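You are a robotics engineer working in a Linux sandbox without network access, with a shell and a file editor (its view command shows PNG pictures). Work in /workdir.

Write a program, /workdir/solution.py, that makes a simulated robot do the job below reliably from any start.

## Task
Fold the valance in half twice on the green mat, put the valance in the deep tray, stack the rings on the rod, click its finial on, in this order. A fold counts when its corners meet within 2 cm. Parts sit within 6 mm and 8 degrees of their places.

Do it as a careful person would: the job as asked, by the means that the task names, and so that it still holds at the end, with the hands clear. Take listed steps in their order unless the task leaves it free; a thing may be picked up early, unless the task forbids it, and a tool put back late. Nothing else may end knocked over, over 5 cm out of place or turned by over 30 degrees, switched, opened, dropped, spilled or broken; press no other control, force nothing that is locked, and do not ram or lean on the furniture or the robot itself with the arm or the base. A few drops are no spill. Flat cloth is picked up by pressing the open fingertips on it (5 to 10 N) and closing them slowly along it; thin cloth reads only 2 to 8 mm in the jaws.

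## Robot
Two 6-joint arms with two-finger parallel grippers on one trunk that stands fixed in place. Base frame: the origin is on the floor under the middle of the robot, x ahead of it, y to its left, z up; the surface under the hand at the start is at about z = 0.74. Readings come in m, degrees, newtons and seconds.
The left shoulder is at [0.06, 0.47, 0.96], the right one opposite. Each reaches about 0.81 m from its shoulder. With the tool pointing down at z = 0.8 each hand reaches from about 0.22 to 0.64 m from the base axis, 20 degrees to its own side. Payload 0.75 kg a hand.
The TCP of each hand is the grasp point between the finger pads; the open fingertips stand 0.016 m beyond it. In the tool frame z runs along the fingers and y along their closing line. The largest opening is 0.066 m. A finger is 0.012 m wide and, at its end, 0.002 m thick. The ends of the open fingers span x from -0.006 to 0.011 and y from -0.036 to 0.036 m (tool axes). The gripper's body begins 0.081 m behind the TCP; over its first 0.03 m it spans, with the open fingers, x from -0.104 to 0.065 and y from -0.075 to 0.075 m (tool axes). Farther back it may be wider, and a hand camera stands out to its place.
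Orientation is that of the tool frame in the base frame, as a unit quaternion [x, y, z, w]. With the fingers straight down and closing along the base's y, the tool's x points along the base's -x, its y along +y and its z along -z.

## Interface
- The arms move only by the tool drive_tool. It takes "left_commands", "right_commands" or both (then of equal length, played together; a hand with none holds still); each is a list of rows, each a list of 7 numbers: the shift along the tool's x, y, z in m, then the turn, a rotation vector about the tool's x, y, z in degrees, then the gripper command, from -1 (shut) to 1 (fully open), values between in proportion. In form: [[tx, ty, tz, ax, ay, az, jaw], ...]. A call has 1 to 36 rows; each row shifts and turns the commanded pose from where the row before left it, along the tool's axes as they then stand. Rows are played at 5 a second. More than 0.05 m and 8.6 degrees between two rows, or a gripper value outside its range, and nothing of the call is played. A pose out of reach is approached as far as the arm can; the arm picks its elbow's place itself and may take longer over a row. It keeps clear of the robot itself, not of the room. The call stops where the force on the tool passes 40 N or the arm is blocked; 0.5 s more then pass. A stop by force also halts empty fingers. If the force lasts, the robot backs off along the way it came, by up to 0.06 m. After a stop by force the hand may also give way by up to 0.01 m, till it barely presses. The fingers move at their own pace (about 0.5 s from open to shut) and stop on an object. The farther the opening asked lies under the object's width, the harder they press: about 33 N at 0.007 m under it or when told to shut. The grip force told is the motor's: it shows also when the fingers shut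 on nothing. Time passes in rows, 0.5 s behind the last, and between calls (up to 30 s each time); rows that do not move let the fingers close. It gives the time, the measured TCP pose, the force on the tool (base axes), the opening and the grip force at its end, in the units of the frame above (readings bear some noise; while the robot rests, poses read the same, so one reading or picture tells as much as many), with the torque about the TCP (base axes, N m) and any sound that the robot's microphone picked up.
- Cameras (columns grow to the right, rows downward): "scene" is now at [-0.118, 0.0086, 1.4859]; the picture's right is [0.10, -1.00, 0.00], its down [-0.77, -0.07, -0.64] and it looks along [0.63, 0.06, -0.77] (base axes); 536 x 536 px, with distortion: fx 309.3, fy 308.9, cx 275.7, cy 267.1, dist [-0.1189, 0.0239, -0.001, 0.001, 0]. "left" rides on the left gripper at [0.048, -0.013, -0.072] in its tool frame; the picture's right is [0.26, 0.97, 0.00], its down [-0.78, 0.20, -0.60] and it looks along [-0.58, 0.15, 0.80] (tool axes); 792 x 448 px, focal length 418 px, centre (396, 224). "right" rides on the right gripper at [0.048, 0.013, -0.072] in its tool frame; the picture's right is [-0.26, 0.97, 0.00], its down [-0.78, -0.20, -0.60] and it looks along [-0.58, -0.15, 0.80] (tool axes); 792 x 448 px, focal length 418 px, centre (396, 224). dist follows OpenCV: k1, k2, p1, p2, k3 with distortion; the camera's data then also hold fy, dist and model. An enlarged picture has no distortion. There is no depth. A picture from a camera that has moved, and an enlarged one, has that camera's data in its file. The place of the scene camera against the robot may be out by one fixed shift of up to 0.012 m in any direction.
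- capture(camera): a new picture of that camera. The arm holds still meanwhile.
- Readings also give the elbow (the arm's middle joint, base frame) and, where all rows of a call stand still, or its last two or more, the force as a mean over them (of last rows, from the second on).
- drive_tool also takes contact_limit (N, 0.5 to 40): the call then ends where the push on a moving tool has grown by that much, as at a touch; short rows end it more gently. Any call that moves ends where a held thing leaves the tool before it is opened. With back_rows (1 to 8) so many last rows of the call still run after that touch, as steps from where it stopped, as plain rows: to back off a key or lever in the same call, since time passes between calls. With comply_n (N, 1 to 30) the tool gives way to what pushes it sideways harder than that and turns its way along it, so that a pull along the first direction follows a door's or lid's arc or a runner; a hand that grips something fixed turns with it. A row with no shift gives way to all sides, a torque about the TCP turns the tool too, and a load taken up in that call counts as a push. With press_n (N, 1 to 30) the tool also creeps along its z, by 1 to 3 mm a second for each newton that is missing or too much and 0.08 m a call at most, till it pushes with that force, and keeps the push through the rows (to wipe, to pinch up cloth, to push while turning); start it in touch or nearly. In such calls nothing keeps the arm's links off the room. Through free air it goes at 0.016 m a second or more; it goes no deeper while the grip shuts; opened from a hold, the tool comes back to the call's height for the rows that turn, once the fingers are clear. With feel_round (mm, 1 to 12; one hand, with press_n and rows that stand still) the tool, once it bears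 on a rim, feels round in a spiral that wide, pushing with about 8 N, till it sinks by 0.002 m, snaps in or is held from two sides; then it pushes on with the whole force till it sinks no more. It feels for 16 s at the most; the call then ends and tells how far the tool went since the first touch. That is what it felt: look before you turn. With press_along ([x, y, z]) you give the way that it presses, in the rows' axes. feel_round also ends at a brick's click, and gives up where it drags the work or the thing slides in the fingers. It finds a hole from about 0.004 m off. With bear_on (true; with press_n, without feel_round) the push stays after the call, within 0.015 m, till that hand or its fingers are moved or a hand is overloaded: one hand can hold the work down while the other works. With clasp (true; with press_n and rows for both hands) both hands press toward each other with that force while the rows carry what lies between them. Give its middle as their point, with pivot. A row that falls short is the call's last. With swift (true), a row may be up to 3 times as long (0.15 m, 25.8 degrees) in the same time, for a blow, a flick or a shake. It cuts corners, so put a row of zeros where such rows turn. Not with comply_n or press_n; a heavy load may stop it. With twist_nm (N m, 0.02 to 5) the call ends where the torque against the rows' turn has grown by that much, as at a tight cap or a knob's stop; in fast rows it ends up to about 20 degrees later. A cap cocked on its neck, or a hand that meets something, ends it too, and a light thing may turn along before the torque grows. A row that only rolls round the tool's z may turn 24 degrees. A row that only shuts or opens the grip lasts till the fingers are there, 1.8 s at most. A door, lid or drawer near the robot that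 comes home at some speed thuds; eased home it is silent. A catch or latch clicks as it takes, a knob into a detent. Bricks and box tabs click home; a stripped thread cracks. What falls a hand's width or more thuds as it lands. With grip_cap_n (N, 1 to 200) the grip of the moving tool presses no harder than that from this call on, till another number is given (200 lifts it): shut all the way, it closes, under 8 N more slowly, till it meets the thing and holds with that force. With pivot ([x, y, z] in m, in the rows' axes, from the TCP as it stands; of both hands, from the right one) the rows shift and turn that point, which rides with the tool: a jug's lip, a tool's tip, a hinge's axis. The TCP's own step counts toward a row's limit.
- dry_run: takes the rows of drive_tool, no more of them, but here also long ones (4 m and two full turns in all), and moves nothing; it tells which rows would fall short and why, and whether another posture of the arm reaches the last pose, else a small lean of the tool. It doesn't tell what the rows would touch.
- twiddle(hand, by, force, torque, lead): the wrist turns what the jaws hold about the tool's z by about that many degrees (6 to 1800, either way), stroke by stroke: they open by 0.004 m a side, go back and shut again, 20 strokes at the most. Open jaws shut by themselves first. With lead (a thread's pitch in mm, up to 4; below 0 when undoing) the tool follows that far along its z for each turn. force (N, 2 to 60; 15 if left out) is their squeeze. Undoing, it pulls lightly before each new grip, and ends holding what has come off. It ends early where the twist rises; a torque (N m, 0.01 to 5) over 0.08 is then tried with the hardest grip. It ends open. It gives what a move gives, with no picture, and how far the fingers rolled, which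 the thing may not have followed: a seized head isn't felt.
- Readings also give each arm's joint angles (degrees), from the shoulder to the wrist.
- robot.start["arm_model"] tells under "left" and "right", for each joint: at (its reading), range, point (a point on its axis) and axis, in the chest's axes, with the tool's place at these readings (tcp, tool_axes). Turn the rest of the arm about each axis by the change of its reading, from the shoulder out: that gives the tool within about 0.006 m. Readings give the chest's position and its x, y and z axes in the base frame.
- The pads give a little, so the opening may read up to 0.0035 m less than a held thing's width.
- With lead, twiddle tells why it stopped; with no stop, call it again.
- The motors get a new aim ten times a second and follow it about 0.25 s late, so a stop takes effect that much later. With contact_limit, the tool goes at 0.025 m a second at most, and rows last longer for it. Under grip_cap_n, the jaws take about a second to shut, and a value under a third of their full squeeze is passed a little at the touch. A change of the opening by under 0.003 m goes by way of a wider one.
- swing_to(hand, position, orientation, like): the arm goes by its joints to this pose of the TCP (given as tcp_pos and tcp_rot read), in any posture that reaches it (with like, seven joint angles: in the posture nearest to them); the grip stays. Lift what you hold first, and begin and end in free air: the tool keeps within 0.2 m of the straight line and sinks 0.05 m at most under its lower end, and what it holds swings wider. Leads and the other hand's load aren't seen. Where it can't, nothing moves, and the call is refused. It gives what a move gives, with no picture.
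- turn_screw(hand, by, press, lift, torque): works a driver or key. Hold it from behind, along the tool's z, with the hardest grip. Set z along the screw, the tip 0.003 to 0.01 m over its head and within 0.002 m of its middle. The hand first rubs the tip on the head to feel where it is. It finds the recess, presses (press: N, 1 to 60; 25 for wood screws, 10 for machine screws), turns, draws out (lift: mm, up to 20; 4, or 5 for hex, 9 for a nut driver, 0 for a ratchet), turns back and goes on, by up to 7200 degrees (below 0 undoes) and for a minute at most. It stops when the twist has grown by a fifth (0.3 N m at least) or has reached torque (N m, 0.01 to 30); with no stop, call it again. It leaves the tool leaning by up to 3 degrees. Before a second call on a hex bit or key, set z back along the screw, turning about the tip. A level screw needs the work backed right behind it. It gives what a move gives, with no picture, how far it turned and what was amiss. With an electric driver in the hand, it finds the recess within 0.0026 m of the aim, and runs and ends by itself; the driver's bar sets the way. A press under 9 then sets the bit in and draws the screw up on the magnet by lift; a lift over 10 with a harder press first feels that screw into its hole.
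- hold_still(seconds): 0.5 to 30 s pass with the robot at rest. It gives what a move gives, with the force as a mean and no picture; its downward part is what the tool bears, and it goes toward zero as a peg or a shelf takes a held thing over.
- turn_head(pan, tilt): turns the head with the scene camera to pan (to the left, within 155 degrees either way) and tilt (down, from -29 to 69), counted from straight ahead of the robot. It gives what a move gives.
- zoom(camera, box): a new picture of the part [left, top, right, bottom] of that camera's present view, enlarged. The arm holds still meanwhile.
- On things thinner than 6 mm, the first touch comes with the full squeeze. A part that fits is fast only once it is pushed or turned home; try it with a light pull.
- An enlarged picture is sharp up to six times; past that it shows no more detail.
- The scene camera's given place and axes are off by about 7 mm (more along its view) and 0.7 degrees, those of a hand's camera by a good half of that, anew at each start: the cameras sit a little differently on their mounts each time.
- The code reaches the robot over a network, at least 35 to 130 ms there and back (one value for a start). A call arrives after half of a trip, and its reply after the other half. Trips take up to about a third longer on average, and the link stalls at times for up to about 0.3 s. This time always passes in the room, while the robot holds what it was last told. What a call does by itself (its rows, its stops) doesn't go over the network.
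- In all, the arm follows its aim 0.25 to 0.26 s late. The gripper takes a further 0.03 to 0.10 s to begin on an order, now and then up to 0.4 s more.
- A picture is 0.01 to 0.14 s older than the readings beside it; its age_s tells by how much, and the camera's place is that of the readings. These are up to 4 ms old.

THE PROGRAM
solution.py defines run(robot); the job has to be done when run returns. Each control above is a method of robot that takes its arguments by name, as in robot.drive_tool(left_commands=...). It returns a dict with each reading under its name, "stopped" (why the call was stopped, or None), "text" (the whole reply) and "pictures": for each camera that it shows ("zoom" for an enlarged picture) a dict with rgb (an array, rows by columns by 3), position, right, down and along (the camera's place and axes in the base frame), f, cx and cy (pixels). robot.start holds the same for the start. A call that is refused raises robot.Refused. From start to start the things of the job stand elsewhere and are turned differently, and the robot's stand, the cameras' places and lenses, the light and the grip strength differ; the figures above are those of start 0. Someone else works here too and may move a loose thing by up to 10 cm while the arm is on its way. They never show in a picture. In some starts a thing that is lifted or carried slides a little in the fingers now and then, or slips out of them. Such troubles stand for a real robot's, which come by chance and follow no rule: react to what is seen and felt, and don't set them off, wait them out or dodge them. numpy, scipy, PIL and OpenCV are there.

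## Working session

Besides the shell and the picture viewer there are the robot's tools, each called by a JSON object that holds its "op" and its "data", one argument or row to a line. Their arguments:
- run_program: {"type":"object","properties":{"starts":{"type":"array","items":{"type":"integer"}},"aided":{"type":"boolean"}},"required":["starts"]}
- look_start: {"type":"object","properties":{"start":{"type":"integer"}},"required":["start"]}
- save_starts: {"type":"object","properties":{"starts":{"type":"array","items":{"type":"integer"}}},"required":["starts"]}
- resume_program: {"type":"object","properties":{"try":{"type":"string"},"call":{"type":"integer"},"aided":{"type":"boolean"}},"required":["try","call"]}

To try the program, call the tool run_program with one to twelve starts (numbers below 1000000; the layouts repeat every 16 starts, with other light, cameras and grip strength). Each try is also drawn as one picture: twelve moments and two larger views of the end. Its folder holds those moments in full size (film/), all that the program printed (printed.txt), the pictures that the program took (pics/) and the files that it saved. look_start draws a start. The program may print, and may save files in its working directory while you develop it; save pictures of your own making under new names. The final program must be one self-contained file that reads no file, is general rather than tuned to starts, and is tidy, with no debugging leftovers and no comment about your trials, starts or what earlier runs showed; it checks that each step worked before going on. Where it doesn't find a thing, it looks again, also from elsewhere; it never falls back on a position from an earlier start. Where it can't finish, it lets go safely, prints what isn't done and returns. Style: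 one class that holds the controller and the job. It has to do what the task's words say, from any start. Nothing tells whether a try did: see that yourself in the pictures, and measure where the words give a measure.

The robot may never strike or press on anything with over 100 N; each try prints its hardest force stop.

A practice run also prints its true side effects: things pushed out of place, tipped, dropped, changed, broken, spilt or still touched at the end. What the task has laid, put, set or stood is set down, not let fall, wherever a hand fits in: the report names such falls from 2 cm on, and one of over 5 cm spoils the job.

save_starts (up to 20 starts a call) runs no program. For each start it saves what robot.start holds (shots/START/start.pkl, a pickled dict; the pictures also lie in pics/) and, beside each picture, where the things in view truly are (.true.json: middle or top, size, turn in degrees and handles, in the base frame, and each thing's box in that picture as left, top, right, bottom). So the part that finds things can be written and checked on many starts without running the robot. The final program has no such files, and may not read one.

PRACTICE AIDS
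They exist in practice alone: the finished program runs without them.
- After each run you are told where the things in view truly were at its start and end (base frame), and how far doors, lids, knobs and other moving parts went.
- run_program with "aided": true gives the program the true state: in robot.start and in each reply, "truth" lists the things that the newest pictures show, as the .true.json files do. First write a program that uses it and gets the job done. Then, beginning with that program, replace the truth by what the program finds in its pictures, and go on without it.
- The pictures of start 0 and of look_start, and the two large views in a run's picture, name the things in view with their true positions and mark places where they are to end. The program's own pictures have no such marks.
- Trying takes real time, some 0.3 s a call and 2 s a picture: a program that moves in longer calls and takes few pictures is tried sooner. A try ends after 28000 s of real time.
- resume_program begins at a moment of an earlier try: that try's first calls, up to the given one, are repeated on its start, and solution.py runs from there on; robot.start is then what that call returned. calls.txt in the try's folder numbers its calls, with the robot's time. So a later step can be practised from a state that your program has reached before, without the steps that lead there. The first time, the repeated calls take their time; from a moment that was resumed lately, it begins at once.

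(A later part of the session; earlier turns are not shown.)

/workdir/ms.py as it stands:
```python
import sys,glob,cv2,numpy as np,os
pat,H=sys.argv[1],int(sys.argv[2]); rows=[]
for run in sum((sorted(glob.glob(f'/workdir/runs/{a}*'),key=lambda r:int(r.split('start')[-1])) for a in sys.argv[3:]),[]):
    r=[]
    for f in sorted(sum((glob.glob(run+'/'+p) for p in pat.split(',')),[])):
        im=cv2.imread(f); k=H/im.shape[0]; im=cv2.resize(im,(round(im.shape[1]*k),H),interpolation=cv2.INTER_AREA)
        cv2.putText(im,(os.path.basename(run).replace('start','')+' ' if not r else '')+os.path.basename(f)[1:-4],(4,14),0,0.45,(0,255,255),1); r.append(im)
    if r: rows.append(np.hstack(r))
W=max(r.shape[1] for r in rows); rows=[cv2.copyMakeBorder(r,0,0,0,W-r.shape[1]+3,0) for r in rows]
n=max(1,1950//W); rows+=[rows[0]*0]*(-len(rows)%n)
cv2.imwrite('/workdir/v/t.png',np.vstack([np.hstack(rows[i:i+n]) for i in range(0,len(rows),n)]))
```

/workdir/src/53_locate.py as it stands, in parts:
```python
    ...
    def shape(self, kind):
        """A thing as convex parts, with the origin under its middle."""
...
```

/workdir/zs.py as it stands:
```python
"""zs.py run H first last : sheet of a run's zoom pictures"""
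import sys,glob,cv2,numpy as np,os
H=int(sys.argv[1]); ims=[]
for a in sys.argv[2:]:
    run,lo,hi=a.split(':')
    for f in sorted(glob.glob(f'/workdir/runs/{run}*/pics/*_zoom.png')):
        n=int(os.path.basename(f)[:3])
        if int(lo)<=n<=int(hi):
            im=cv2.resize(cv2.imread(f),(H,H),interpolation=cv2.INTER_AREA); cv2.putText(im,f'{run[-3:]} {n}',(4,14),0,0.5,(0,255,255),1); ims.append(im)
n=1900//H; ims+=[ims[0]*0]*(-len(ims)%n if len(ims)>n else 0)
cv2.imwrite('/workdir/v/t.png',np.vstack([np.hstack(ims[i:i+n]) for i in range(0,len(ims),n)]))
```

{"op": "run_program", "data": {
  "starts": [402,407,411],
  "aided": true
}}

```text
start 402: the program ran to its end; ended at 166 s after 96 calls; force stops 0; side effects: none; picture: runs/082_start402/film.png
truly, at the start (base frame, m): valance middle [0.434, 0.011, 0.746], its own corners [[0.379, -0.011, 0.742], [0.331, -0.235, 0.745], [0.425, 0.037, 0.754], [0.553, 0.255, 0.742]], 60% lying open; green mat top [0.612, 0.019, 0.74], turned -90.0 degrees; order tray top [0.403, -0.368, 0.745], turned -88.0 degrees; curtain ring rod middle [0.515, 0.31, 0.785], turned -90.0 degrees; curtain ring middle [0.315, 0.296, 0.75], turned 159.0 degrees; curtain ring middle [0.362, 0.483, 0.745], turned -103.0 degrees; curtain ring middle [0.489, 0.514, 0.745], turned -98.0 degrees; curtain ring middle [0.4, 0.371, 0.75], turned 6.0 degrees; curtain ring middle [0.565, 0.398, 0.745], turned 35.0 degrees; ball finial middle [0.257, 0.357, 0.76], turned 80.0 degrees; curtain ring tray middle [0.333, 0.324, 0.744], turned -88.0 degrees; deep tray middle [0.403, -0.368, 0.755], turned -88.0 degrees
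truly, at the end (base frame, m): valance middle [0.393, 0.101, 0.745], its own corners [[0.284, 0.195, 0.741], [0.278, 0.184, 0.744], [0.28, 0.19, 0.744], [0.282, 0.179, 0.748]], 26% lying open; green mat top [0.612, 0.019, 0.74], turned -90.0 degrees; order tray top [0.403, -0.368, 0.745], turned -88.0 degrees; curtain ring rod middle [0.576, 0.322, 0.785], turned -84.0 degrees; curtain ring middle [0.315, 0.296, 0.75], turned 159.0 degrees; curtain ring middle [0.362, 0.483, 0.745], turned -103.0 degrees; curtain ring middle [0.489, 0.514, 0.745], turned -98.0 degrees; curtain ring middle [0.4, 0.371, 0.75], turned 6.0 degrees; curtain ring middle [0.565, 0.398, 0.745], turned 35.0 degrees; ball finial middle [0.257, 0.357, 0.76], turned 80.0 degrees; curtain ring tray middle [0.333, 0.324, 0.744], turned -88.0 degrees; deep tray middle [0.403, -0.368, 0.755], turned -88.0 degrees; bobbin case middle [0.35, -0.62, 0.747], turned -90.0 degrees; hem guide middle [0.275, -0.664, 0.748], turned -90.0 degrees; bobbin cover middle [0.445, -0.625, 0.758], turned -90.0 degrees; wound bobbin middle [0.35, -0.69, 0.746], turned -90.0 degrees

start 407: the program ran to its end; ended at 126 s after 79 calls; force stops 0; side effects: none; picture: runs/082_start407/film.png
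truly, at the start (base frame, m): valance middle [0.484, 0.061, 0.746], its own corners [[0.429, 0.039, 0.742], [0.381, -0.185, 0.745], [0.475, 0.087, 0.754], [0.603, 0.305, 0.742]], 60% lying open; green mat top [0.662, 0.069, 0.74], turned -90.0 degrees; order tray top [0.481, -0.342, 0.745], turned -92.0 degrees; curtain ring rod middle [0.572, 0.378, 0.785], turned -83.0 degrees; curtain ring middle [0.331, 0.412, 0.75], turned -101.0 degrees; curtain ring middle [0.531, 0.566, 0.745], turned -132.0 degrees; curtain ring middle [0.535, 0.462, 0.745], turned -94.0 degrees; curtain ring middle [0.406, 0.329, 0.75], turned 119.0 degrees; curtain ring middle [0.435, 0.403, 0.75], turned 25.0 degrees; ball finial middle [0.68, 0.358, 0.755], turned -26.0 degrees; curtain ring tray middle [0.381, 0.369, 0.744], turned -101.0 degrees; deep tray middle [0.481, -0.342, 0.755], turned -92.0 degrees
truly, at the end (base frame, m): valance middle [0.403, 0.103, 0.745], its own corners [[0.283, 0.182, 0.741], [0.289, 0.182, 0.743], [0.286, 0.189, 0.744], [0.293, 0.182, 0.747]], 26% lying open; green mat top [0.662, 0.069, 0.74], turned -90.0 degrees; order tray top [0.481, -0.342, 0.745], turned -92.0 degrees; curtain ring rod middle [0.572, 0.378, 0.785], turned -83.0 degrees; curtain ring middle [0.331, 0.412, 0.75], turned -101.0 degrees; curtain ring middle [0.531, 0.566, 0.745], turned -132.0 degrees; curtain ring middle [0.535, 0.462, 0.745], turned -94.0 degrees; curtain ring middle [0.406, 0.329, 0.75], turned 119.0 degrees; curtain ring middle [0.435, 0.403, 0.75], turned 25.0 degrees; ball finial middle [0.68, 0.358, 0.755], turned -26.0 degrees; curtain ring tray middle [0.381, 0.369, 0.744], turned -101.0 degrees; hem guide middle [0.325, -0.614, 0.748], turned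 -90.0 degrees; bobbin case middle [0.4, -0.57, 0.747], turned -90.0 degrees; wound bobbin middle [0.4, -0.64, 0.746], turned -90.0 degrees; deep tray middle [0.481, -0.342, 0.755], turned -92.0 degrees; bobbin cover middle [0.495, -0.575, 0.758], turned -90.0 degrees

start 411: the program ran to its end; ended at 185 s after 104 calls; force stops 0; side effects: none; picture: runs/082_start411/film.png
truly, at the start (base frame, m): valance middle [0.434, 0.011, 0.746], its own corners [[0.379, -0.011, 0.742], [0.331, -0.235, 0.745], [0.425, 0.037, 0.754], [0.553, 0.255, 0.742]], 60% lying open; green mat top [0.612, 0.019, 0.74], turned -90.0 degrees; order tray top [0.428, -0.372, 0.745], turned -94.0 degrees; curtain ring rod middle [0.569, 0.324, 0.785], turned 2.0 degrees; curtain ring middle [0.308, 0.503, 0.745], turned 86.0 degrees; curtain ring middle [0.259, 0.285, 0.75], turned -83.0 degrees; curtain ring middle [0.252, 0.367, 0.75], turned 97.0 degrees; curtain ring middle [0.482, 0.349, 0.745], turned 53.0 degrees; curtain ring middle [0.546, 0.498, 0.745], turned -42.0 degrees; ball finial middle [0.325, 0.295, 0.76], turned -115.0 degrees; curtain ring tray middle [0.324, 0.329, 0.744], turned -83.0 degrees; deep tray middle [0.428, -0.372, 0.755], turned -94.0 degrees
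truly, at the end (base frame, m): valance middle [0.425, 0.104, 0.754], its own corners [[0.245, 0.145, 0.741], [0.39, 0.052, 0.741], [0.396, 0.159, 0.741], [0.316, 0.207, 0.741]], 29% lying open; green mat top [0.612, 0.019, 0.74], turned -90.0 degrees; order tray top [0.428, -0.372, 0.745], turned -94.0 degrees; curtain ring rod middle [0.569, 0.324, 0.785], turned 2.0 degrees; curtain ring middle [0.308, 0.503, 0.745], turned 86.0 degrees; curtain ring middle [0.259, 0.285, 0.75], turned -83.0 degrees; curtain ring middle [0.252, 0.367, 0.75], turned 97.0 degrees; curtain ring middle [0.482, 0.349, 0.745], turned 53.0 degrees; curtain ring middle [0.546, 0.498, 0.745], turned -42.0 degrees; ball finial middle [0.325, 0.295, 0.76], turned -115.0 degrees; curtain ring tray middle [0.324, 0.329, 0.744], turned -83.0 degrees; deep tray middle [0.428, -0.372, 0.755], turned -94.0 degrees; bobbin case middle [0.35, -0.62, 0.747], turned -90.0 degrees; hem guide middle [0.275, -0.664, 0.748], turned -90.0 degrees; bobbin cover middle [0.445, -0.625, 0.758], turned -90.0 degrees; wound bobbin middle [0.35, -0.69, 0.746], turned -90.0 degrees
```

```bash
cd /workdir && for s in 402 411; do echo == $s; grep -v "^CHECK\|^corners" runs/082_start$s/log.txt | cut -c1-230; done; python3 ms.py 's*_cloth.png' 230 082
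```

```text
== 402
left 5 True [-0.  -0.2  0.4  0.2  0.8 -1.9] [-1.5 -3.  -0.5] [-0.  0.] [0.2 0.3] [-3.   1.3  2. ] [-0.3  0.2 -0.1]
right 5 True [ 0.3  0.   0.2 -0.3  1.4 -3.4] [ 1.2 -4.8 -1. ] [-0.1 -0.1] [0.8 0.4] [ 5.4  2.2 -6.1] [-0.3 -0.6 -0.2]
phase [296.8 175.2] scene [-5.4 -3.6 -2.7] [ 0.2 -0.2 -0. ]
lane 0.035 0.25
TRUTH open [[374, -13, 2], [326, -237, 5], [420, 35, 14], [548, 253, 2]] top 0.766 open 0.6 gaps [229, 253, 68, 318, 288, 538]
STOP #27 t=34 l n=6 at [450.5   0.5   3.6] err [0. 0. 0.] [0. 0. 0.] F [3.2, -2.3, 0.6] gap 2.5 1.0  stopped in row 6 (left hand): the held thing left the tool; the commanded pose is now the measured one
STOP #27 t=34 r n=6 at [ 347.9 -202.     0.2] err [0. 0. 0.] [0. 0. 0.] F [-0.9, 0.4, 6.7] gap 3.5 0.2  stopped in row 6 (left hand): the held thing left the tool; the commanded pose is now the measured one
pinched #29 t=37 [('l', [450.0, 2.0, 4.0], 0.8, 2.3, 7.1), ('r', [348.0, -202.0, 0.0], 2.9, 2.5, 8.0)]
carried #33 t=42 [('l', [465.0, 147.0, 251.0], -0.9, 2.3, 7.5), ('r', [335.0, -77.0, 252.0], -1.9, 2.5, 7.9)]
TRUTH c [[382, -11, 61], [344, -99, 261], [476, 178, 264], [541, 254, 2]] top 1.01 open 0.3 gaps [222, 280, 293, 315, 307, 480]
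carried #34 t=44 [('l', [301.0, 171.0, 479.0], -1.1, 2.3, 7.3), ('r', [300.0, -103.0, 480.0], -1.7, 2.5, 7.8)]
TRUTH c [[350, -116, 38], [320, -111, 465], [293, 205, 479], [250, 212, 52]] top 1.241 open 0.1 gaps [428, 429, 548, 343, 317, 529]
carried #35 t=46 [('l', [216.0, 177.0, 499.0], 1.0, 2.3, 7.7), ('r', [215.0, -108.0, 502.0], -2.0, 2.5, 7.8)]
TRUTH c [[239, -130, 59], [235, -117, 488], [204, 208, 502], [234, 209, 70]] top 1.263 open 0.12 gaps [429, 433, 558, 339, 327, 530]
carried #36 t=52 [('l', [695.0, 173.0, 32.0], 0.5, 2.3, 7.4), ('r', [697.0, -107.0, 36.0], 1.4, 2.5, 7.8)]
TRUTH c [[273, -135, 1], [720, -119, 34], [685, 204, 27], [283, 215, 4]] top 0.8 open 0.89 gaps [449, 403, 534, 350, 325, 551]
TRUTH open [[273, -134, 1], [743, -127, 3], [673, 203, 4], [285, 215, 4]] top 0.768 open 0.93 gaps [470, 388, 523, 349, 337, 572]
pinched #45 t=70 [('l', [524.0, 202.0, 1.0], 4.0, 2.5, 8.3), ('r', [513.0, -117.0, -0.0], 8.2, 2.5, 8.6)]
carried #46 t=72 [('l', [502.0, 198.0, 100.0], -1.7, 2.5, 8.2), ('r', [501.0, -126.0, 98.0], -1.3, 2.5, 8.7)]
TRUTH c [[320, -146, 1], [681, -131, 5], [591, 199, 7], [326, 200, 4]] top 0.855 open 0.69 gaps [361, 265, 439, 346, 342, 485]
carried #47 t=74 [('l', [454.0, 198.0, 272.0], -0.7, 2.5, 8.1), ('r', [451.0, -126.0, 273.0], -1.8, 2.5, 8.5)]
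TRUTH c [[430, -148, 50], [448, -139, 52], [464, 207, 49], [433, 198, 49]] top 1.027 open 0.07 gaps [20, 32, 357, 346, 346, 337]
carried #48 t=77 [('l', [226.0, 198.0, 251.0], 0.9, 2.5, 8.3), ('r', [224.0, -127.0, 251.0], 0.8, 2.5, 8.3)]
TRUTH c [[213, -149, 28], [229, -139, 30], [245, 208, 29], [222, 198, 27]] top 1.006 open 0.07 gaps [19, 25, 358, 347, 347, 337]
carried #49 t=81 [('l', [495.0, 198.0, 8.0], 0.6, 2.5, 9.0), ('r', [495.0, -127.0, 9.0], 0.7, 2.5, 8.4)]
TRUTH c [[270, -151, 4], [274, -141, 1], [273, 212, 1], [272, 199, 6]] top 0.765 open 0.5 gaps [11, 14, 363, 350, 353, 340]
TRUTH f1 [[270, -151, 4], [274, -141, 1], [274, 212, 1], [272, 199, 6]] top 0.753 open 0.51 gaps [11, 14, 363, 350, 353, 340]
TRUTH f1 [[270, -151, 4], [274, -141, 1], [274, 212, 1], [272, 199, 6]] top 0.753 open 0.51 gaps [11, 14, 363, 350, 353, 340]
top 1 [ 0.4 11.1] [ 1.6 -1. ] [ 0.6 -1. ] [12.7  1.   2.5] False 0
TRUTH f1 [[270, -149, 4], [274, -141, 1], [276, 214, 1], [275, 203, 5]] top 0.754 open 0.51 gaps [9, 12, 363, 352, 355, 344]
top 1 [ 2. 10.] [ 1.3 -1. ] [ 0.3 -1. ] [11.8  1.   3.5] False 1
TRUTH f1 [[270, -149, 4], [274, -141, 1], [276, 214, 1], [275, 203, 5]] top 0.754 open 0.51 gaps [9, 12, 363, 352, 355, 344]
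top 1 [ 2. 11.] [ 2.4 -0. ] [ 2.4 -1. ] [12.7  1.   2. ] False 2
bare 0.013
pinched #73 t=122 [('r', [267.0, 39.0, 0.0], 7.1, 2.5, 8.8), ('l', [492.0, 30.0, 3.0], 3.9, 2.3, 7.8)]
carried #74 t=123 [('l', [489.0, 33.0, 78.0], -2.0, 2.3, 8.2), ('r', [265.0, 36.0, 79.0], -1.5, 2.5, 8.7)]
TRUTH c [[265, -102, 5], [266, -89, 1], [272, 168, 1], [273, 157, 5]] top 0.835 open 0.39 gaps [14, 12, 270, 259, 257, 246]
carried #75 t=125 [('l', [491.0, 34.0, 201.0], -1.9, 2.3, 7.3), ('r', [266.0, 37.0, 199.0], -0.2, 2.5, 9.0)]
TRUTH c [[269, 24, 33], [273, 38, 41], [275, 50, 34], [273, 54, 57]] top 0.957 open 0.1 gaps [17, 23, 27, 39, 14, 23]
carried #76 t=128 [('l', [491.0, 214.0, 187.0], 0.1, 2.3, 8.0), ('r', [267.0, 217.0, 188.0], 0.3, 2.5, 9.2)]
TRUTH c [[281, 203, 8], [272, 217, 29], [270, 241, 28], [269, 243, 49]] top 0.94 open 0.09 gaps [27, 21, 44, 59, 24, 33]
carried #77 t=132 [('l', [491.0, 22.0, 14.0], 0.9, 2.3, 8.4), ('r', [265.0, 23.0, 10.0], -1.0, 2.3, 9.0)]
TRUTH c [[279, 194, 1], [272, 183, 4], [273, 189, 4], [275, 175, 8]] top 0.766 open 0.25 gaps [13, 15, 8, 21, 6, 9]
TRUTH f2 [[279, 193, 1], [273, 182, 4], [275, 188, 4], [276, 174, 8]] top 0.762 open 0.26 gaps [13, 15, 7, 20, 6, 9]
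TRUTH f2 [[279, 193, 1], [273, 182, 4], [275, 188, 4], [276, 174, 8]] top 0.762 open 0.26 gaps [13, 15, 7, 20, 6, 9]
top 2 [ 3.9 16.8] [1.  9.6] [ 4.7 -0.5] [17.8 10.8  6. ] False 0
TRUTH f2 [[279, 193, 1], [273, 182, 4], [275, 188, 4], [277, 177, 8]] top 0.763 open 0.26 gaps [13, 12, 7, 18, 6, 8]
top 2 [ 4.8 14.7] [1.  9.6] [ 4.7 -0.5] [15.8 10.8  6. ] False 0
TRUTH f2 [[279, 193, 1], [273, 182, 4], [275, 188, 4], [277, 177, 8]] top 0.763 open 0.26 gaps [13, 12, 7, 18, 6, 8]
top 2 [ 4.8 13.7] [1.  9.6] [ 3.8 -0.6] [14.9 10.5  4.5] False 1
== 411
left 5 True [-0.9  0.1 -0.1  3.2  0.2 -1.4] [ 1.2  3.6 -1.4] [ 0.2 -0.2] [-0.1  0. ] [ 1.3 -3.6 -4.2] [-0.2 -0.2  0.2]
right 5 True [ 0.6  0.3 -0.5 -1.8  0.3 -1. ] [-1.5  7.1 -1.5] [-0.1 -0.1] [0.5 0.9] [-1.9 -2.2 -4.8] [0.1 0.4 0. ]
phase [302.9 135.3] scene [ 3.   7.2 -9. ] [-0.7 -0.2  0.6]
lane 0.035 0.25
TRUTH open [[380, -3, 2], [332, -227, 5], [426, 45, 14], [554, 263, 2]] top 0.766 open 0.6 gaps [229, 253, 68, 318, 288, 538]
pinched #28 t=34 [('l', [453.0, 9.0, 3.0], 5.0, 2.6, 8.3), ('r', [353.0, -195.0, 0.0], 4.1, 2.6, 7.8)]
carried #30 t=38 [('l', [469.0, 148.0, 253.0], -0.3, 2.5, 7.8), ('r', [333.0, -79.0, 251.0], 0.1, 2.6, 7.6)]
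TRUTH c [[386, -7, 61], [342, -97, 262], [477, 184, 249], [541, 263, 2]] top 1.011 open 0.31 gaps [225, 267, 283, 317, 312, 487]
carried #31 t=40 [('l', [297.0, 170.0, 480.0], -0.9, 2.5, 7.9), ('r', [302.0, -103.0, 482.0], -3.1, 2.6, 7.3)]
TRUTH c [[368, -96, 40], [321, -119, 483], [289, 202, 464], [259, 204, 47]] top 1.243 open 0.1 gaps [446, 418, 524, 319, 323, 546]
carried #32 t=42 [('l', [213.0, 178.0, 497.0], 0.5, 2.5, 7.7), ('r', [216.0, -108.0, 505.0], -2.6, 2.6, 7.2)]
TRUTH c [[242, -138, 60], [235, -123, 507], [204, 210, 484], [242, 199, 61]] top 1.261 open 0.11 gaps [447, 425, 550, 337, 335, 550]
carried #33 t=48 [('l', [698.0, 175.0, 35.0], 0.6, 2.6, 7.9), ('r', [695.0, -104.0, 32.0], 1.4, 2.6, 7.3)]
TRUTH c [[266, -129, 4], [718, -116, 32], [693, 206, 17], [288, 218, 3]] top 0.794 open 0.88 gaps [453, 405, 543, 348, 323, 545]
TRUTH open [[268, -128, 4], [743, -128, 4], [681, 204, 3], [290, 219, 3]] top 0.768 open 0.93 gaps [475, 391, 530, 348, 338, 571]
pinched #42 t=71 [('l', [531.0, 201.0, 1.0], 5.7, 2.7, 7.5), ('r', [507.0, -117.0, 1.0], 3.6, 2.3, 7.5)]
carried #43 t=72 [('l', [503.0, 199.0, 102.0], -0.8, 2.7, 7.6), ('r', [503.0, -129.0, 102.0], -0.9, 2.3, 7.7)]
TRUTH c [[324, -147, 4], [680, -137, 5], [683, 213, 1], [327, 199, 3]] top 0.856 open 0.76 gaps [356, 356, 508, 346, 350, 487]
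carried #44 t=74 [('l', [449.0, 198.0, 272.0], -1.6, 2.6, 7.8), ('r', [454.0, -126.0, 270.0], -0.1, 2.3, 7.4)]
TRUTH c [[427, -146, 47], [445, -132, 48], [467, 215, 49], [430, 201, 49]] top 1.026 open 0.09 gaps [23, 40, 363, 347, 348, 333]
carried #45 t=78 [('l', [225.0, 197.0, 251.0], -0.9, 2.6, 7.6), ('r', [226.0, -125.0, 254.0], 0.6, 2.3, 7.7)]
TRUTH c [[217, -151, 29], [226, -133, 31], [249, 213, 28], [220, 198, 27]] top 1.007 open 0.08 gaps [20, 33, 365, 349, 347, 331]
carried #46 t=82 [('l', [493.0, 197.0, 9.0], 1.6, 2.9, 7.7), ('r', [495.0, -127.0, 10.0], 1.5, 2.6, 8.4)]
TRUTH c [[271, -153, 3], [275, -140, 1], [274, 215, 1], [270, 199, 4]] top 0.765 open 0.5 gaps [14, 17, 368, 352, 355, 339]
TRUTH f1 [[271, -153, 3], [275, -140, 1], [275, 215, 1], [270, 199, 4]] top 0.756 open 0.51 gaps [14, 17, 368, 352, 355, 339]
TRUTH f1 [[271, -153, 3], [275, -140, 1], [275, 215, 1], [270, 199, 4]] top 0.756 open 0.51 gaps [14, 17, 368, 352, 355, 339]
top 1 [ 0. 15.] [ 1.1 13.9] [ 4.3 -1. ] [17.  15.3  2.5] False 0
TRUTH f1 [[268, -147, 2], [274, -138, 1], [278, 218, 1], [275, 206, 4]] top 0.755 open 0.51 gaps [11, 13, 365, 353, 356, 344]
top 1 [ 0.7 11.9] [2.9 0. ] [ 2.9 -1. ] [13.7  1.   2.5] False 0
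TRUTH f1 [[266, -144, 2], [273, -137, 1], [278, 219, 1], [277, 208, 4]] top 0.756 open 0.5 gaps [10, 11, 363, 352, 356, 345]
top 1 [2.6 9.8] [2.8 1.1] [ 2.7 -1. ] [11.5  2.   2.5] False 0
TRUTH f1 [[265, -142, 2], [273, -137, 1], [278, 219, 1], [278, 209, 4]] top 0.756 open 0.5 gaps [9, 10, 361, 351, 356, 346]
top 1 [2.5 8.8] [ 2.8 -0.9] [ 1.8 -0.9] [10.6  1.   1. ] False 1
TRUTH f1 [[264, -140, 2], [272, -135, 1], [281, 220, 1], [280, 211, 4]] top 0.756 open 0.51 gaps [9, 10, 360, 351, 355, 346]
top 1 [2.5 8.8] [2.8 0.1] [ 2.8 -1. ] [10.6  1.  -0.5] False 2
bare 0.01
pinched #84 t=143 [('r', [267.0, 47.0, 1.0], 6.7, 0.0, 18.3), ('l', [493.0, 33.0, 3.0], 6.0, 2.3, 7.9)]
pinched #90 t=153 [('r', [269.0, 47.0, 2.0], 3.4, 0.0, 17.9)]
pinched #96 t=162 [('r', [273.0, 47.0, 2.0], 6.2, 1.8, 7.4)]
carried #97 t=163 [('l', [490.0, 35.0, 79.0], -1.2, 2.3, 7.8), ('r', [268.0, 43.0, 80.0], -1.7, 1.8, 8.2)]
TRUTH c [[235, -43, 1], [259, -71, 1], [310, 212, 1], [311, 200, 5]] top 0.832 open 0.41 gaps [37, 13, 266, 255, 288, 276]
carried #98 t=165 [('l', [490.0, 41.0, 200.0], -2.2, 2.3, 7.4), ('r', [269.0, 41.0, 202.0], -1.2, 1.8, 7.7)]
TRUTH c [[243, 35, 74], [373, -46, 1], [381, 130, 1], [309, 62, 12]] top 0.952 open 0.16 gaps [170, 100, 183, 94, 176, 126]
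carried #99 t=168 [('l', [491.0, 217.0, 185.0], -0.2, 2.3, 7.6), ('r', [270.0, 217.0, 189.0], 0.1, 1.8, 7.6)]
TRUTH c [[245, 213, 59], [401, 64, 1], [398, 167, 1], [303, 219, 1]] top 0.937 open 0.17 gaps [223, 108, 170, 82, 103, 183]
carried #100 t=172 [('l', [490.0, 25.0, 13.0], 0.5, 2.3, 7.2), ('r', [269.0, 25.0, 12.0], -0.6, 1.8, 7.7)]
TRUTH c [[246, 154, 1], [391, 59, 1], [398, 167, 1], [317, 215, 1]] top 0.792 open 0.28 gaps [173, 94, 153, 94, 108, 173]
TRUTH open [[246, 153, 1], [391, 60, 1], [397, 167, 1], [317, 215, 1]] top 0.786 open 0.29 gaps [172, 93, 152, 94, 107, 172]
FAILED redo
```

View /workdir/v/t.png

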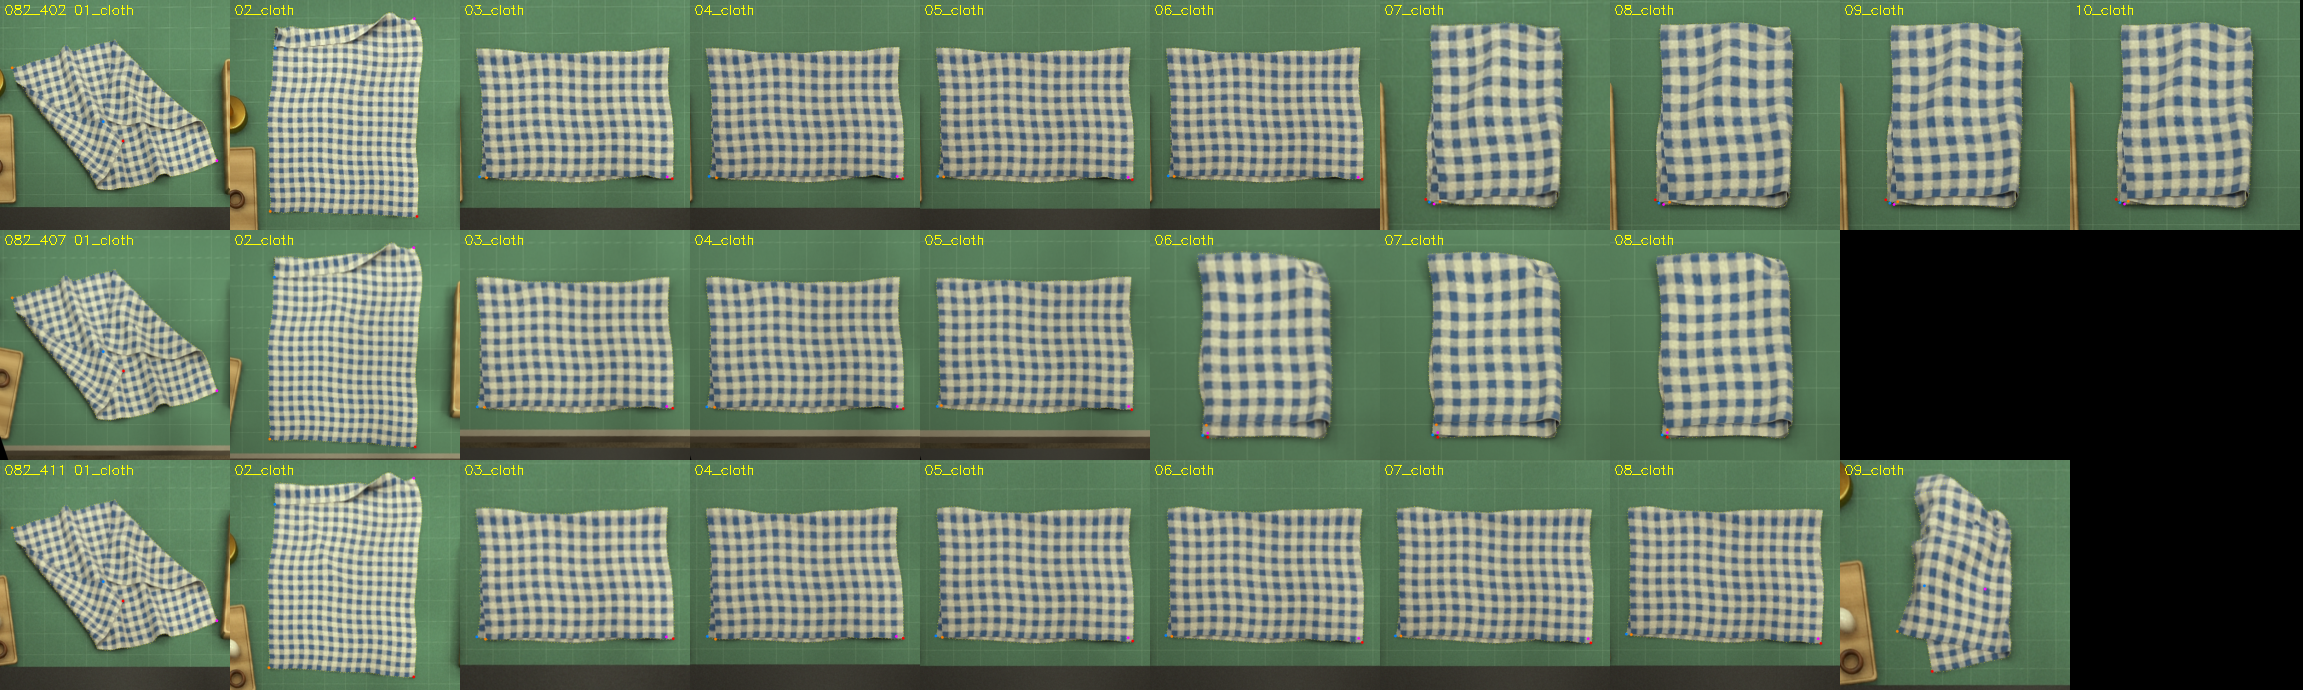

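```bash
cd /workdir && cat > t8.py <<'E'
import glob,re,ast,numpy as np
for run in sorted(glob.glob('/workdir/runs/0[5-9]*')):
    try: L=open(run+'/log.txt').read().split('\n')
    except: continue
    last=None
    for i,l in enumerate(L):
        m=re.match(r'TRUTH (\w+) (\[\[.*\]\]) top (\S+) open (\S+) gaps (.*)',l)
        if m: last=np.array(ast.literal_eval(m[2]))
        if l.startswith('bare'):
            out=[]; res=''
            for k in L[i+1:]:
                if k.startswith('pinched'):
                    d={h:(p,f,g) for h,p,f,g,_ in ast.literal_eval(k[k.index('['):])}
                    if 'r' in d:
                        mid=(last[1]+last[2])/2
                        out.append(f"({d['r'][0][0]-mid[0]:.0f},{d['r'][0][1]-mid[1]:.0f},{d['r'][0][2]:.0f}) g{d['r'][2]}")
                m=re.match(r'TRUTH (f2|open|f1) (\[\[.*\]\]) top (\S+) open (\S+) gaps (.*)',k)
                if m and out: res=max(ast.literal_eval(m[5])); break
            print(run.split('/')[-1].replace('start',''),l[5:11],*out,'->',res)
E
python3 t8.py | column -c 200
```

```text
bash: column: command not found
Exception ignored on flushing sys.stdout:
BrokenPipeError: [Errno 32] Broken pipe
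```

```bash
cd /workdir && python3 t8.py | sed 's/0\.0//' | paste -d'|' - - - 
```

```text
067_12 1 t -> |067_12 1 t -> |067_12 1 t -> 
067_12 1 t -> |067_12 1 t -> |068_0 13 (-6,4,1) g2.4 -> 17
068_1 13 (-6,4,1) g2.5 -> 18|068_10 1 (-13,7,1) g2.5 -> 14|068_11 12 (-10,8,2) g2.4 -> 17
068_13 11 (-8,6,1) g1.9 -> 25|068_14 11 (-11,6,1) g2.5 -> 25|068_15 11 (-8,3,0) g2.5 -> 15
068_3 14 (-6,4,-1) g2.5 -> 14|068_4 13 (-8,4,0) g2.4 -> 19|068_6 12 (-7,5,2) g2.6 -> 12
068_7 13 (-8,3,-1) g2.4 -> 24|068_9 1 (-8,4,0) g2.5 -> 20|070_12 13 (-8,2,2) g2.6 -> 19
070_2 1 (-18,0,-0) g0.0 (-16,2,-0) g0.0 (-16,0,-0) g0.3 -> |070_22 14 (-8,5,-0) g2.4 -> 15|070_23 14 (-8,2,3) g2.4 -> 21
070_26 15 (-6,6,1) g2.5 -> 19|070_27 13 (-8,4,1) g2.8 -> 25|070_29 13 (-8,4,1) g2.6 -> 22
070_30 13 (-8,4,1) g1.9 -> 21|070_5 13 (-5,4,1) g2.4 -> 21|070_8 13 (-5,2,-0) g2.4 -> 18
073_2 1 (-15,4,1) g2.4 -> 10|074_2 1 (-13,4,1) g2.4 -> 26|074_2 1 (-13,4,1) g2.4 -> 26
074_2 11 (-13,4,1) g2.4 -> 26|075_304 15 (-6,6,2) g2.4 -> 18|075_305 15 (-4,4,0) g2.5 -> 16
075_306 12 (-6,4,0) g9.0 -> 333|075_307 16 (-9,7,-1) g2.5 -> 13|075_309 14 (-4,6,1) g2.3 -> 17
075_310 13 (-8,4,1) g2.4 -> 13|075_311 14 (-8,0,-0) g2.6 -> 19|075_312 13 (-8,2,1) g2.5 -> 16
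075_313 13 (-7,2,-1) g2.6 -> 15|075_314 14 (-7,8,1) g2.3 -> 15|075_315 16 (-6,5,1) g2.4 -> 19
078_308 12 (-17,-6,-1) g2.2 -> 27|079_306 12 (-5,3,0) g2.4 -> 16|082_402 13 (-8,2,0) g2.5 -> 20
082_407 15 (-7,5,1) g2.6 -> 19|082_411 1 (-10,4,1) g0.0 (-8,4,2) g0.0 (-4,4,2) g1.8 -> 172|
```

```bash
cd /workdir && sed -n 56,87p runs/081_start402/calls.txt | awk '{printf "%s:%s%s ", $1,$2,substr($4,1,1)}'; echo; sed -n 78,104p runs/081_start411/calls.txt | awk '{printf "%s:%s%s ", $1,$2,substr($4,1,1)}'; echo; ls runs/081_start402/film; grep -h "^pinched" runs/06[89]*/log.txt runs/07*/log.txt runs/08*/log.txt | grep -c . ;  grep "^pinched" runs/06[89]*/log.txt runs/07*/log.txt runs/08*/log.txt | grep -E "\], \S+, 0\.[0-7]," | cut -c1-170; cat src/50_look.py | sed -n 38,70p
```

```text
56:94.7z 57:94.9z 58:97.2d 59:98.2d 60:99.5d 61:101.1d 62:102.7d 63:104.9d 64:105.0z 65:110.3d 66:111.4d 67:112.6d 68:117.0d 69:128.3d 70:129.5d 71:130.6d 72:131.6d 73:132.8d 74:136.3d 75:137.7d 76:138.9d 77:139.9d 78:140.9d 79:142.2d 80:144.8d 81:146.0d 82:147.2d 83:148.8d 84:151.0d 85:156.2d 86:156.3z 87:159.5d 
78:122.2d 79:122.3z 80:127.7d 81:128.7d 82:129.9d 83:133.5d 84:135.1d 85:136.2d 86:137.2d 87:138.2d 88:139.3d 89:141.5d 90:142.7d 91:144.0d 92:145.9d 93:148.9d 94:152.8d 95:154.2d 96:156.0d 97:161.2d 98:161.3z 99:161.4z 100:164.3d 101:165.3d 102:166.5d 103:168.0d 104:169.6d 
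00_0s.png
01_23s.png
02_52s.png
03_90s.png
04_117s.png
05_156s.png
06_194s.png
07_254s.png
08_321s.png
09_443s.png
10_548s.png
11_657s.png
135
runs/070_start2/log.txt:pinched #62 t=125 [('r', [262.0, 37.0, -0.0], 5.3, 0.0, 26.3), ('l', [496.0, 31.0, 3.0], 4.7, 7.8, 8.0)]
runs/070_start2/log.txt:pinched #68 t=134 [('r', [264.0, 39.0, -0.0], 5.1, 0.0, 32.9)]
runs/070_start2/log.txt:pinched #74 t=143 [('r', [264.0, 37.0, -0.0], 8.0, 0.3, 33.5)]
runs/082_start411/log.txt:pinched #84 t=143 [('r', [267.0, 47.0, 1.0], 6.7, 0.0, 18.3), ('l', [493.0, 33.0, 3.0], 6.0, 2.3, 7.9)]
runs/082_start411/log.txt:pinched #90 t=153 [('r', [269.0, 47.0, 2.0], 3.4, 0.0, 17.9)]
    def calibrate(self):
        """Show each hand camera the mat from several poses, then set the scene camera right."""
        self.head = dict(self.robot.start["pictures"]["scene"])
        self.head["pose"] = self.camera_pose(self.head)
        views = {hand: [] for hand in HANDS}
        for hand in HANDS:
            self.anchor(hand)
        for x, y, height, yaw, lean in SIGHTS:
            self.move({hand: self.downward(self.at((x, y * side), height), yaw * side, lean)
                       for hand, side in zip(HANDS, (1, -1))}, gap=MAX_GAP, rest=1)
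            for hand in HANDS:
                views[hand].append(self.hand_view(hand))
            if min(map(len, self.sightings.values())) >= 5:
                break
        if min(map(len, self.sightings.values())) < 2:
            raise Failed("the hand cameras do not show the mat's grid")
        for hand in HANDS:
            self.find_tips(hand, views[hand])
            self.fit_arm(hand)
        self.move({hand: self.rest_pose(hand) for hand in HANDS})
        views = []
        for centre, size in (((0.5, 0.3), 0.5), ((0.55, -0.15), 0.5), ((0.35, 0.2), 0.35), ((0.7, 0.1), 0.35), ((0.3, -0.1), 0.35)):
            views.append(self.scene_view(self.at(centre, 0), size))
            seen = self.fit_grid(views, views[0]["pose"], rough=False) if len(views) > 1 else None
            if seen is not None:
                self.scene_error = np.linalg.inv(views[0]["pose"]) @ seen
                return
        raise Failed("the scene camera does not show the mat's grid")
```

```bash
cd /workdir && cat > solution.py <<'E'
def run(robot):
    print(robot.start['text'])
    robot.zoom(camera='scene',box=[200,200,340,340]); robot.capture(camera='right'); robot.capture(camera='left')
E
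```

```text
(no output)
```

{"op": "resume_program", "data": {
  "try": "081_start402",
  "call": 69
}}

```text
start 402: the program ran to its end; ended at 129 s after 3 calls; force stops 0; side effects: cafe curtain is still touched; picture: runs/083_start402/film.png
truly, at the start (base frame, m): valance middle [0.434, 0.011, 0.746], its own corners [[0.379, -0.011, 0.742], [0.331, -0.235, 0.745], [0.425, 0.037, 0.754], [0.553, 0.255, 0.742]], 60% lying open; green mat top [0.612, 0.019, 0.74], turned -90.0 degrees; order tray top [0.403, -0.368, 0.745], turned -88.0 degrees; curtain ring rod middle [0.515, 0.31, 0.785], turned -90.0 degrees; curtain ring middle [0.315, 0.296, 0.75], turned 159.0 degrees; curtain ring middle [0.362, 0.483, 0.745], turned -103.0 degrees; curtain ring middle [0.489, 0.514, 0.745], turned -98.0 degrees; curtain ring middle [0.4, 0.371, 0.75], turned 6.0 degrees; curtain ring middle [0.565, 0.398, 0.745], turned 35.0 degrees; ball finial middle [0.257, 0.357, 0.76], turned 80.0 degrees; curtain ring tray middle [0.333, 0.324, 0.744], turned -88.0 degrees; deep tray middle [0.403, -0.368, 0.755], turned -88.0 degrees
truly, at the end (base frame, m): valance middle [0.391, 0.032, 0.743], its own corners [[0.266, -0.13, 0.743], [0.276, -0.13, 0.741], [0.287, 0.215, 0.742], [0.285, 0.192, 0.745]], 48% lying open; curtain ring rod middle [0.515, 0.31, 0.785], turned -90.0 degrees; curtain ring middle [0.315, 0.296, 0.75], turned 159.0 degrees; curtain ring middle [0.362, 0.483, 0.745], turned -103.0 degrees; curtain ring middle [0.4, 0.371, 0.75], turned 6.0 degrees; ball finial middle [0.257, 0.357, 0.76], turned 80.0 degrees; curtain ring tray middle [0.333, 0.324, 0.744], turned -88.0 degrees; deep tray middle [0.403, -0.368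, 0.755], turned -88.0 degrees
t: 128.3
left_tcp_pos: [0.4894, 0.0269, 0.7603]
left_tcp_rot: [0.012, 0.992, -0.012, 0.123]
left_contact_force: [-0.6, 0.7, 4.4]
left_mean force: [-1.56, 2.01, 3.77]
left_ft_torque: [-0.02, 0.03, 0.02]
left_finger_gap: 0.0023
left_grasp_force: 7.6
left_joint angles: [49.0, 62.9, 0.0, 44.6, -10.9, 62.5, 51.9]
left_elbow: [0.253, 0.248, 1.0442]
right_tcp_pos: [0.2655, 0.047, 0.7585]
right_tcp_rot: [0.999, -0.033, 0.007, -0.019]
right_contact_force: [-0.8, -1.8, 3.5]
right_mean force: [-0.93, -1.76, 2.86]
right_ft_torque: [0.02, -0.01, -0.01]
right_finger_gap: 0.0
right_grasp_force: 1.0
right_joint angles: [68.3, 54.1, 0.0, 61.5, 0.0, 62.1, -107.9]
right_elbow: [0.1631, -0.212, 1.0879]
left joints allow a turn about the tool's z of: [220.0, -120.0]
right joints allow a turn about the tool's z of: [280.0, -60.0]
chest position: [-0.0001, 0.0001, 0.96]
chest axes: [[1.0, 0.0, 0.0001], [0.0, 1.0, 0.0], [-0.0001, 0.0, 1.0]]
head pan, tilt: [1.3, 58.2]
```

```bash
cd /workdir && ls runs/083_start402/pics; python3 - <<'E'
import cv2,glob,numpy as np
fs=sorted(glob.glob('/workdir/runs/083_start402/pics/*.png'))
ims=[cv2.imread(f) for f in fs if 'zoom' in f or 'right' in f]
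ims=[cv2.resize(i,(round(i.shape[1]*448/i.shape[0]),448)) for i in ims[-2:]]
z=cv2.imread('/workdir/runs/081_start402/pics/080_zoom.png'); h=z.shape[0]
ims.append(cv2.resize(z[int(.5*h):int(.8*h),int(.3*h):int(.7*h)],(600,448),interpolation=cv2.INTER_CUBIC))
cv2.imwrite('/workdir/v/t.png',np.hstack(ims))
E
```

```text
090_zoom.json
090_zoom.png
091_right.json
091_right.png
092_left.json
092_left.png
```

View /workdir/v/t.png

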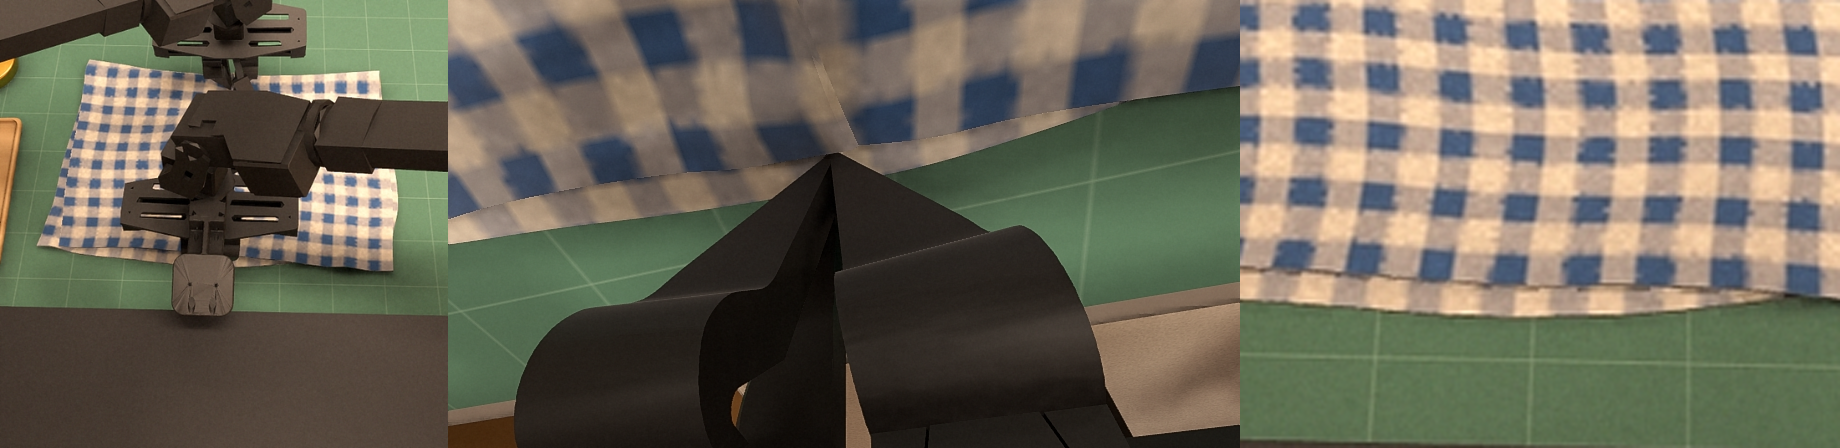

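```bash
cd /workdir && python3 zs.py 470 081_start407:90:175
```

```text
(no output)
```

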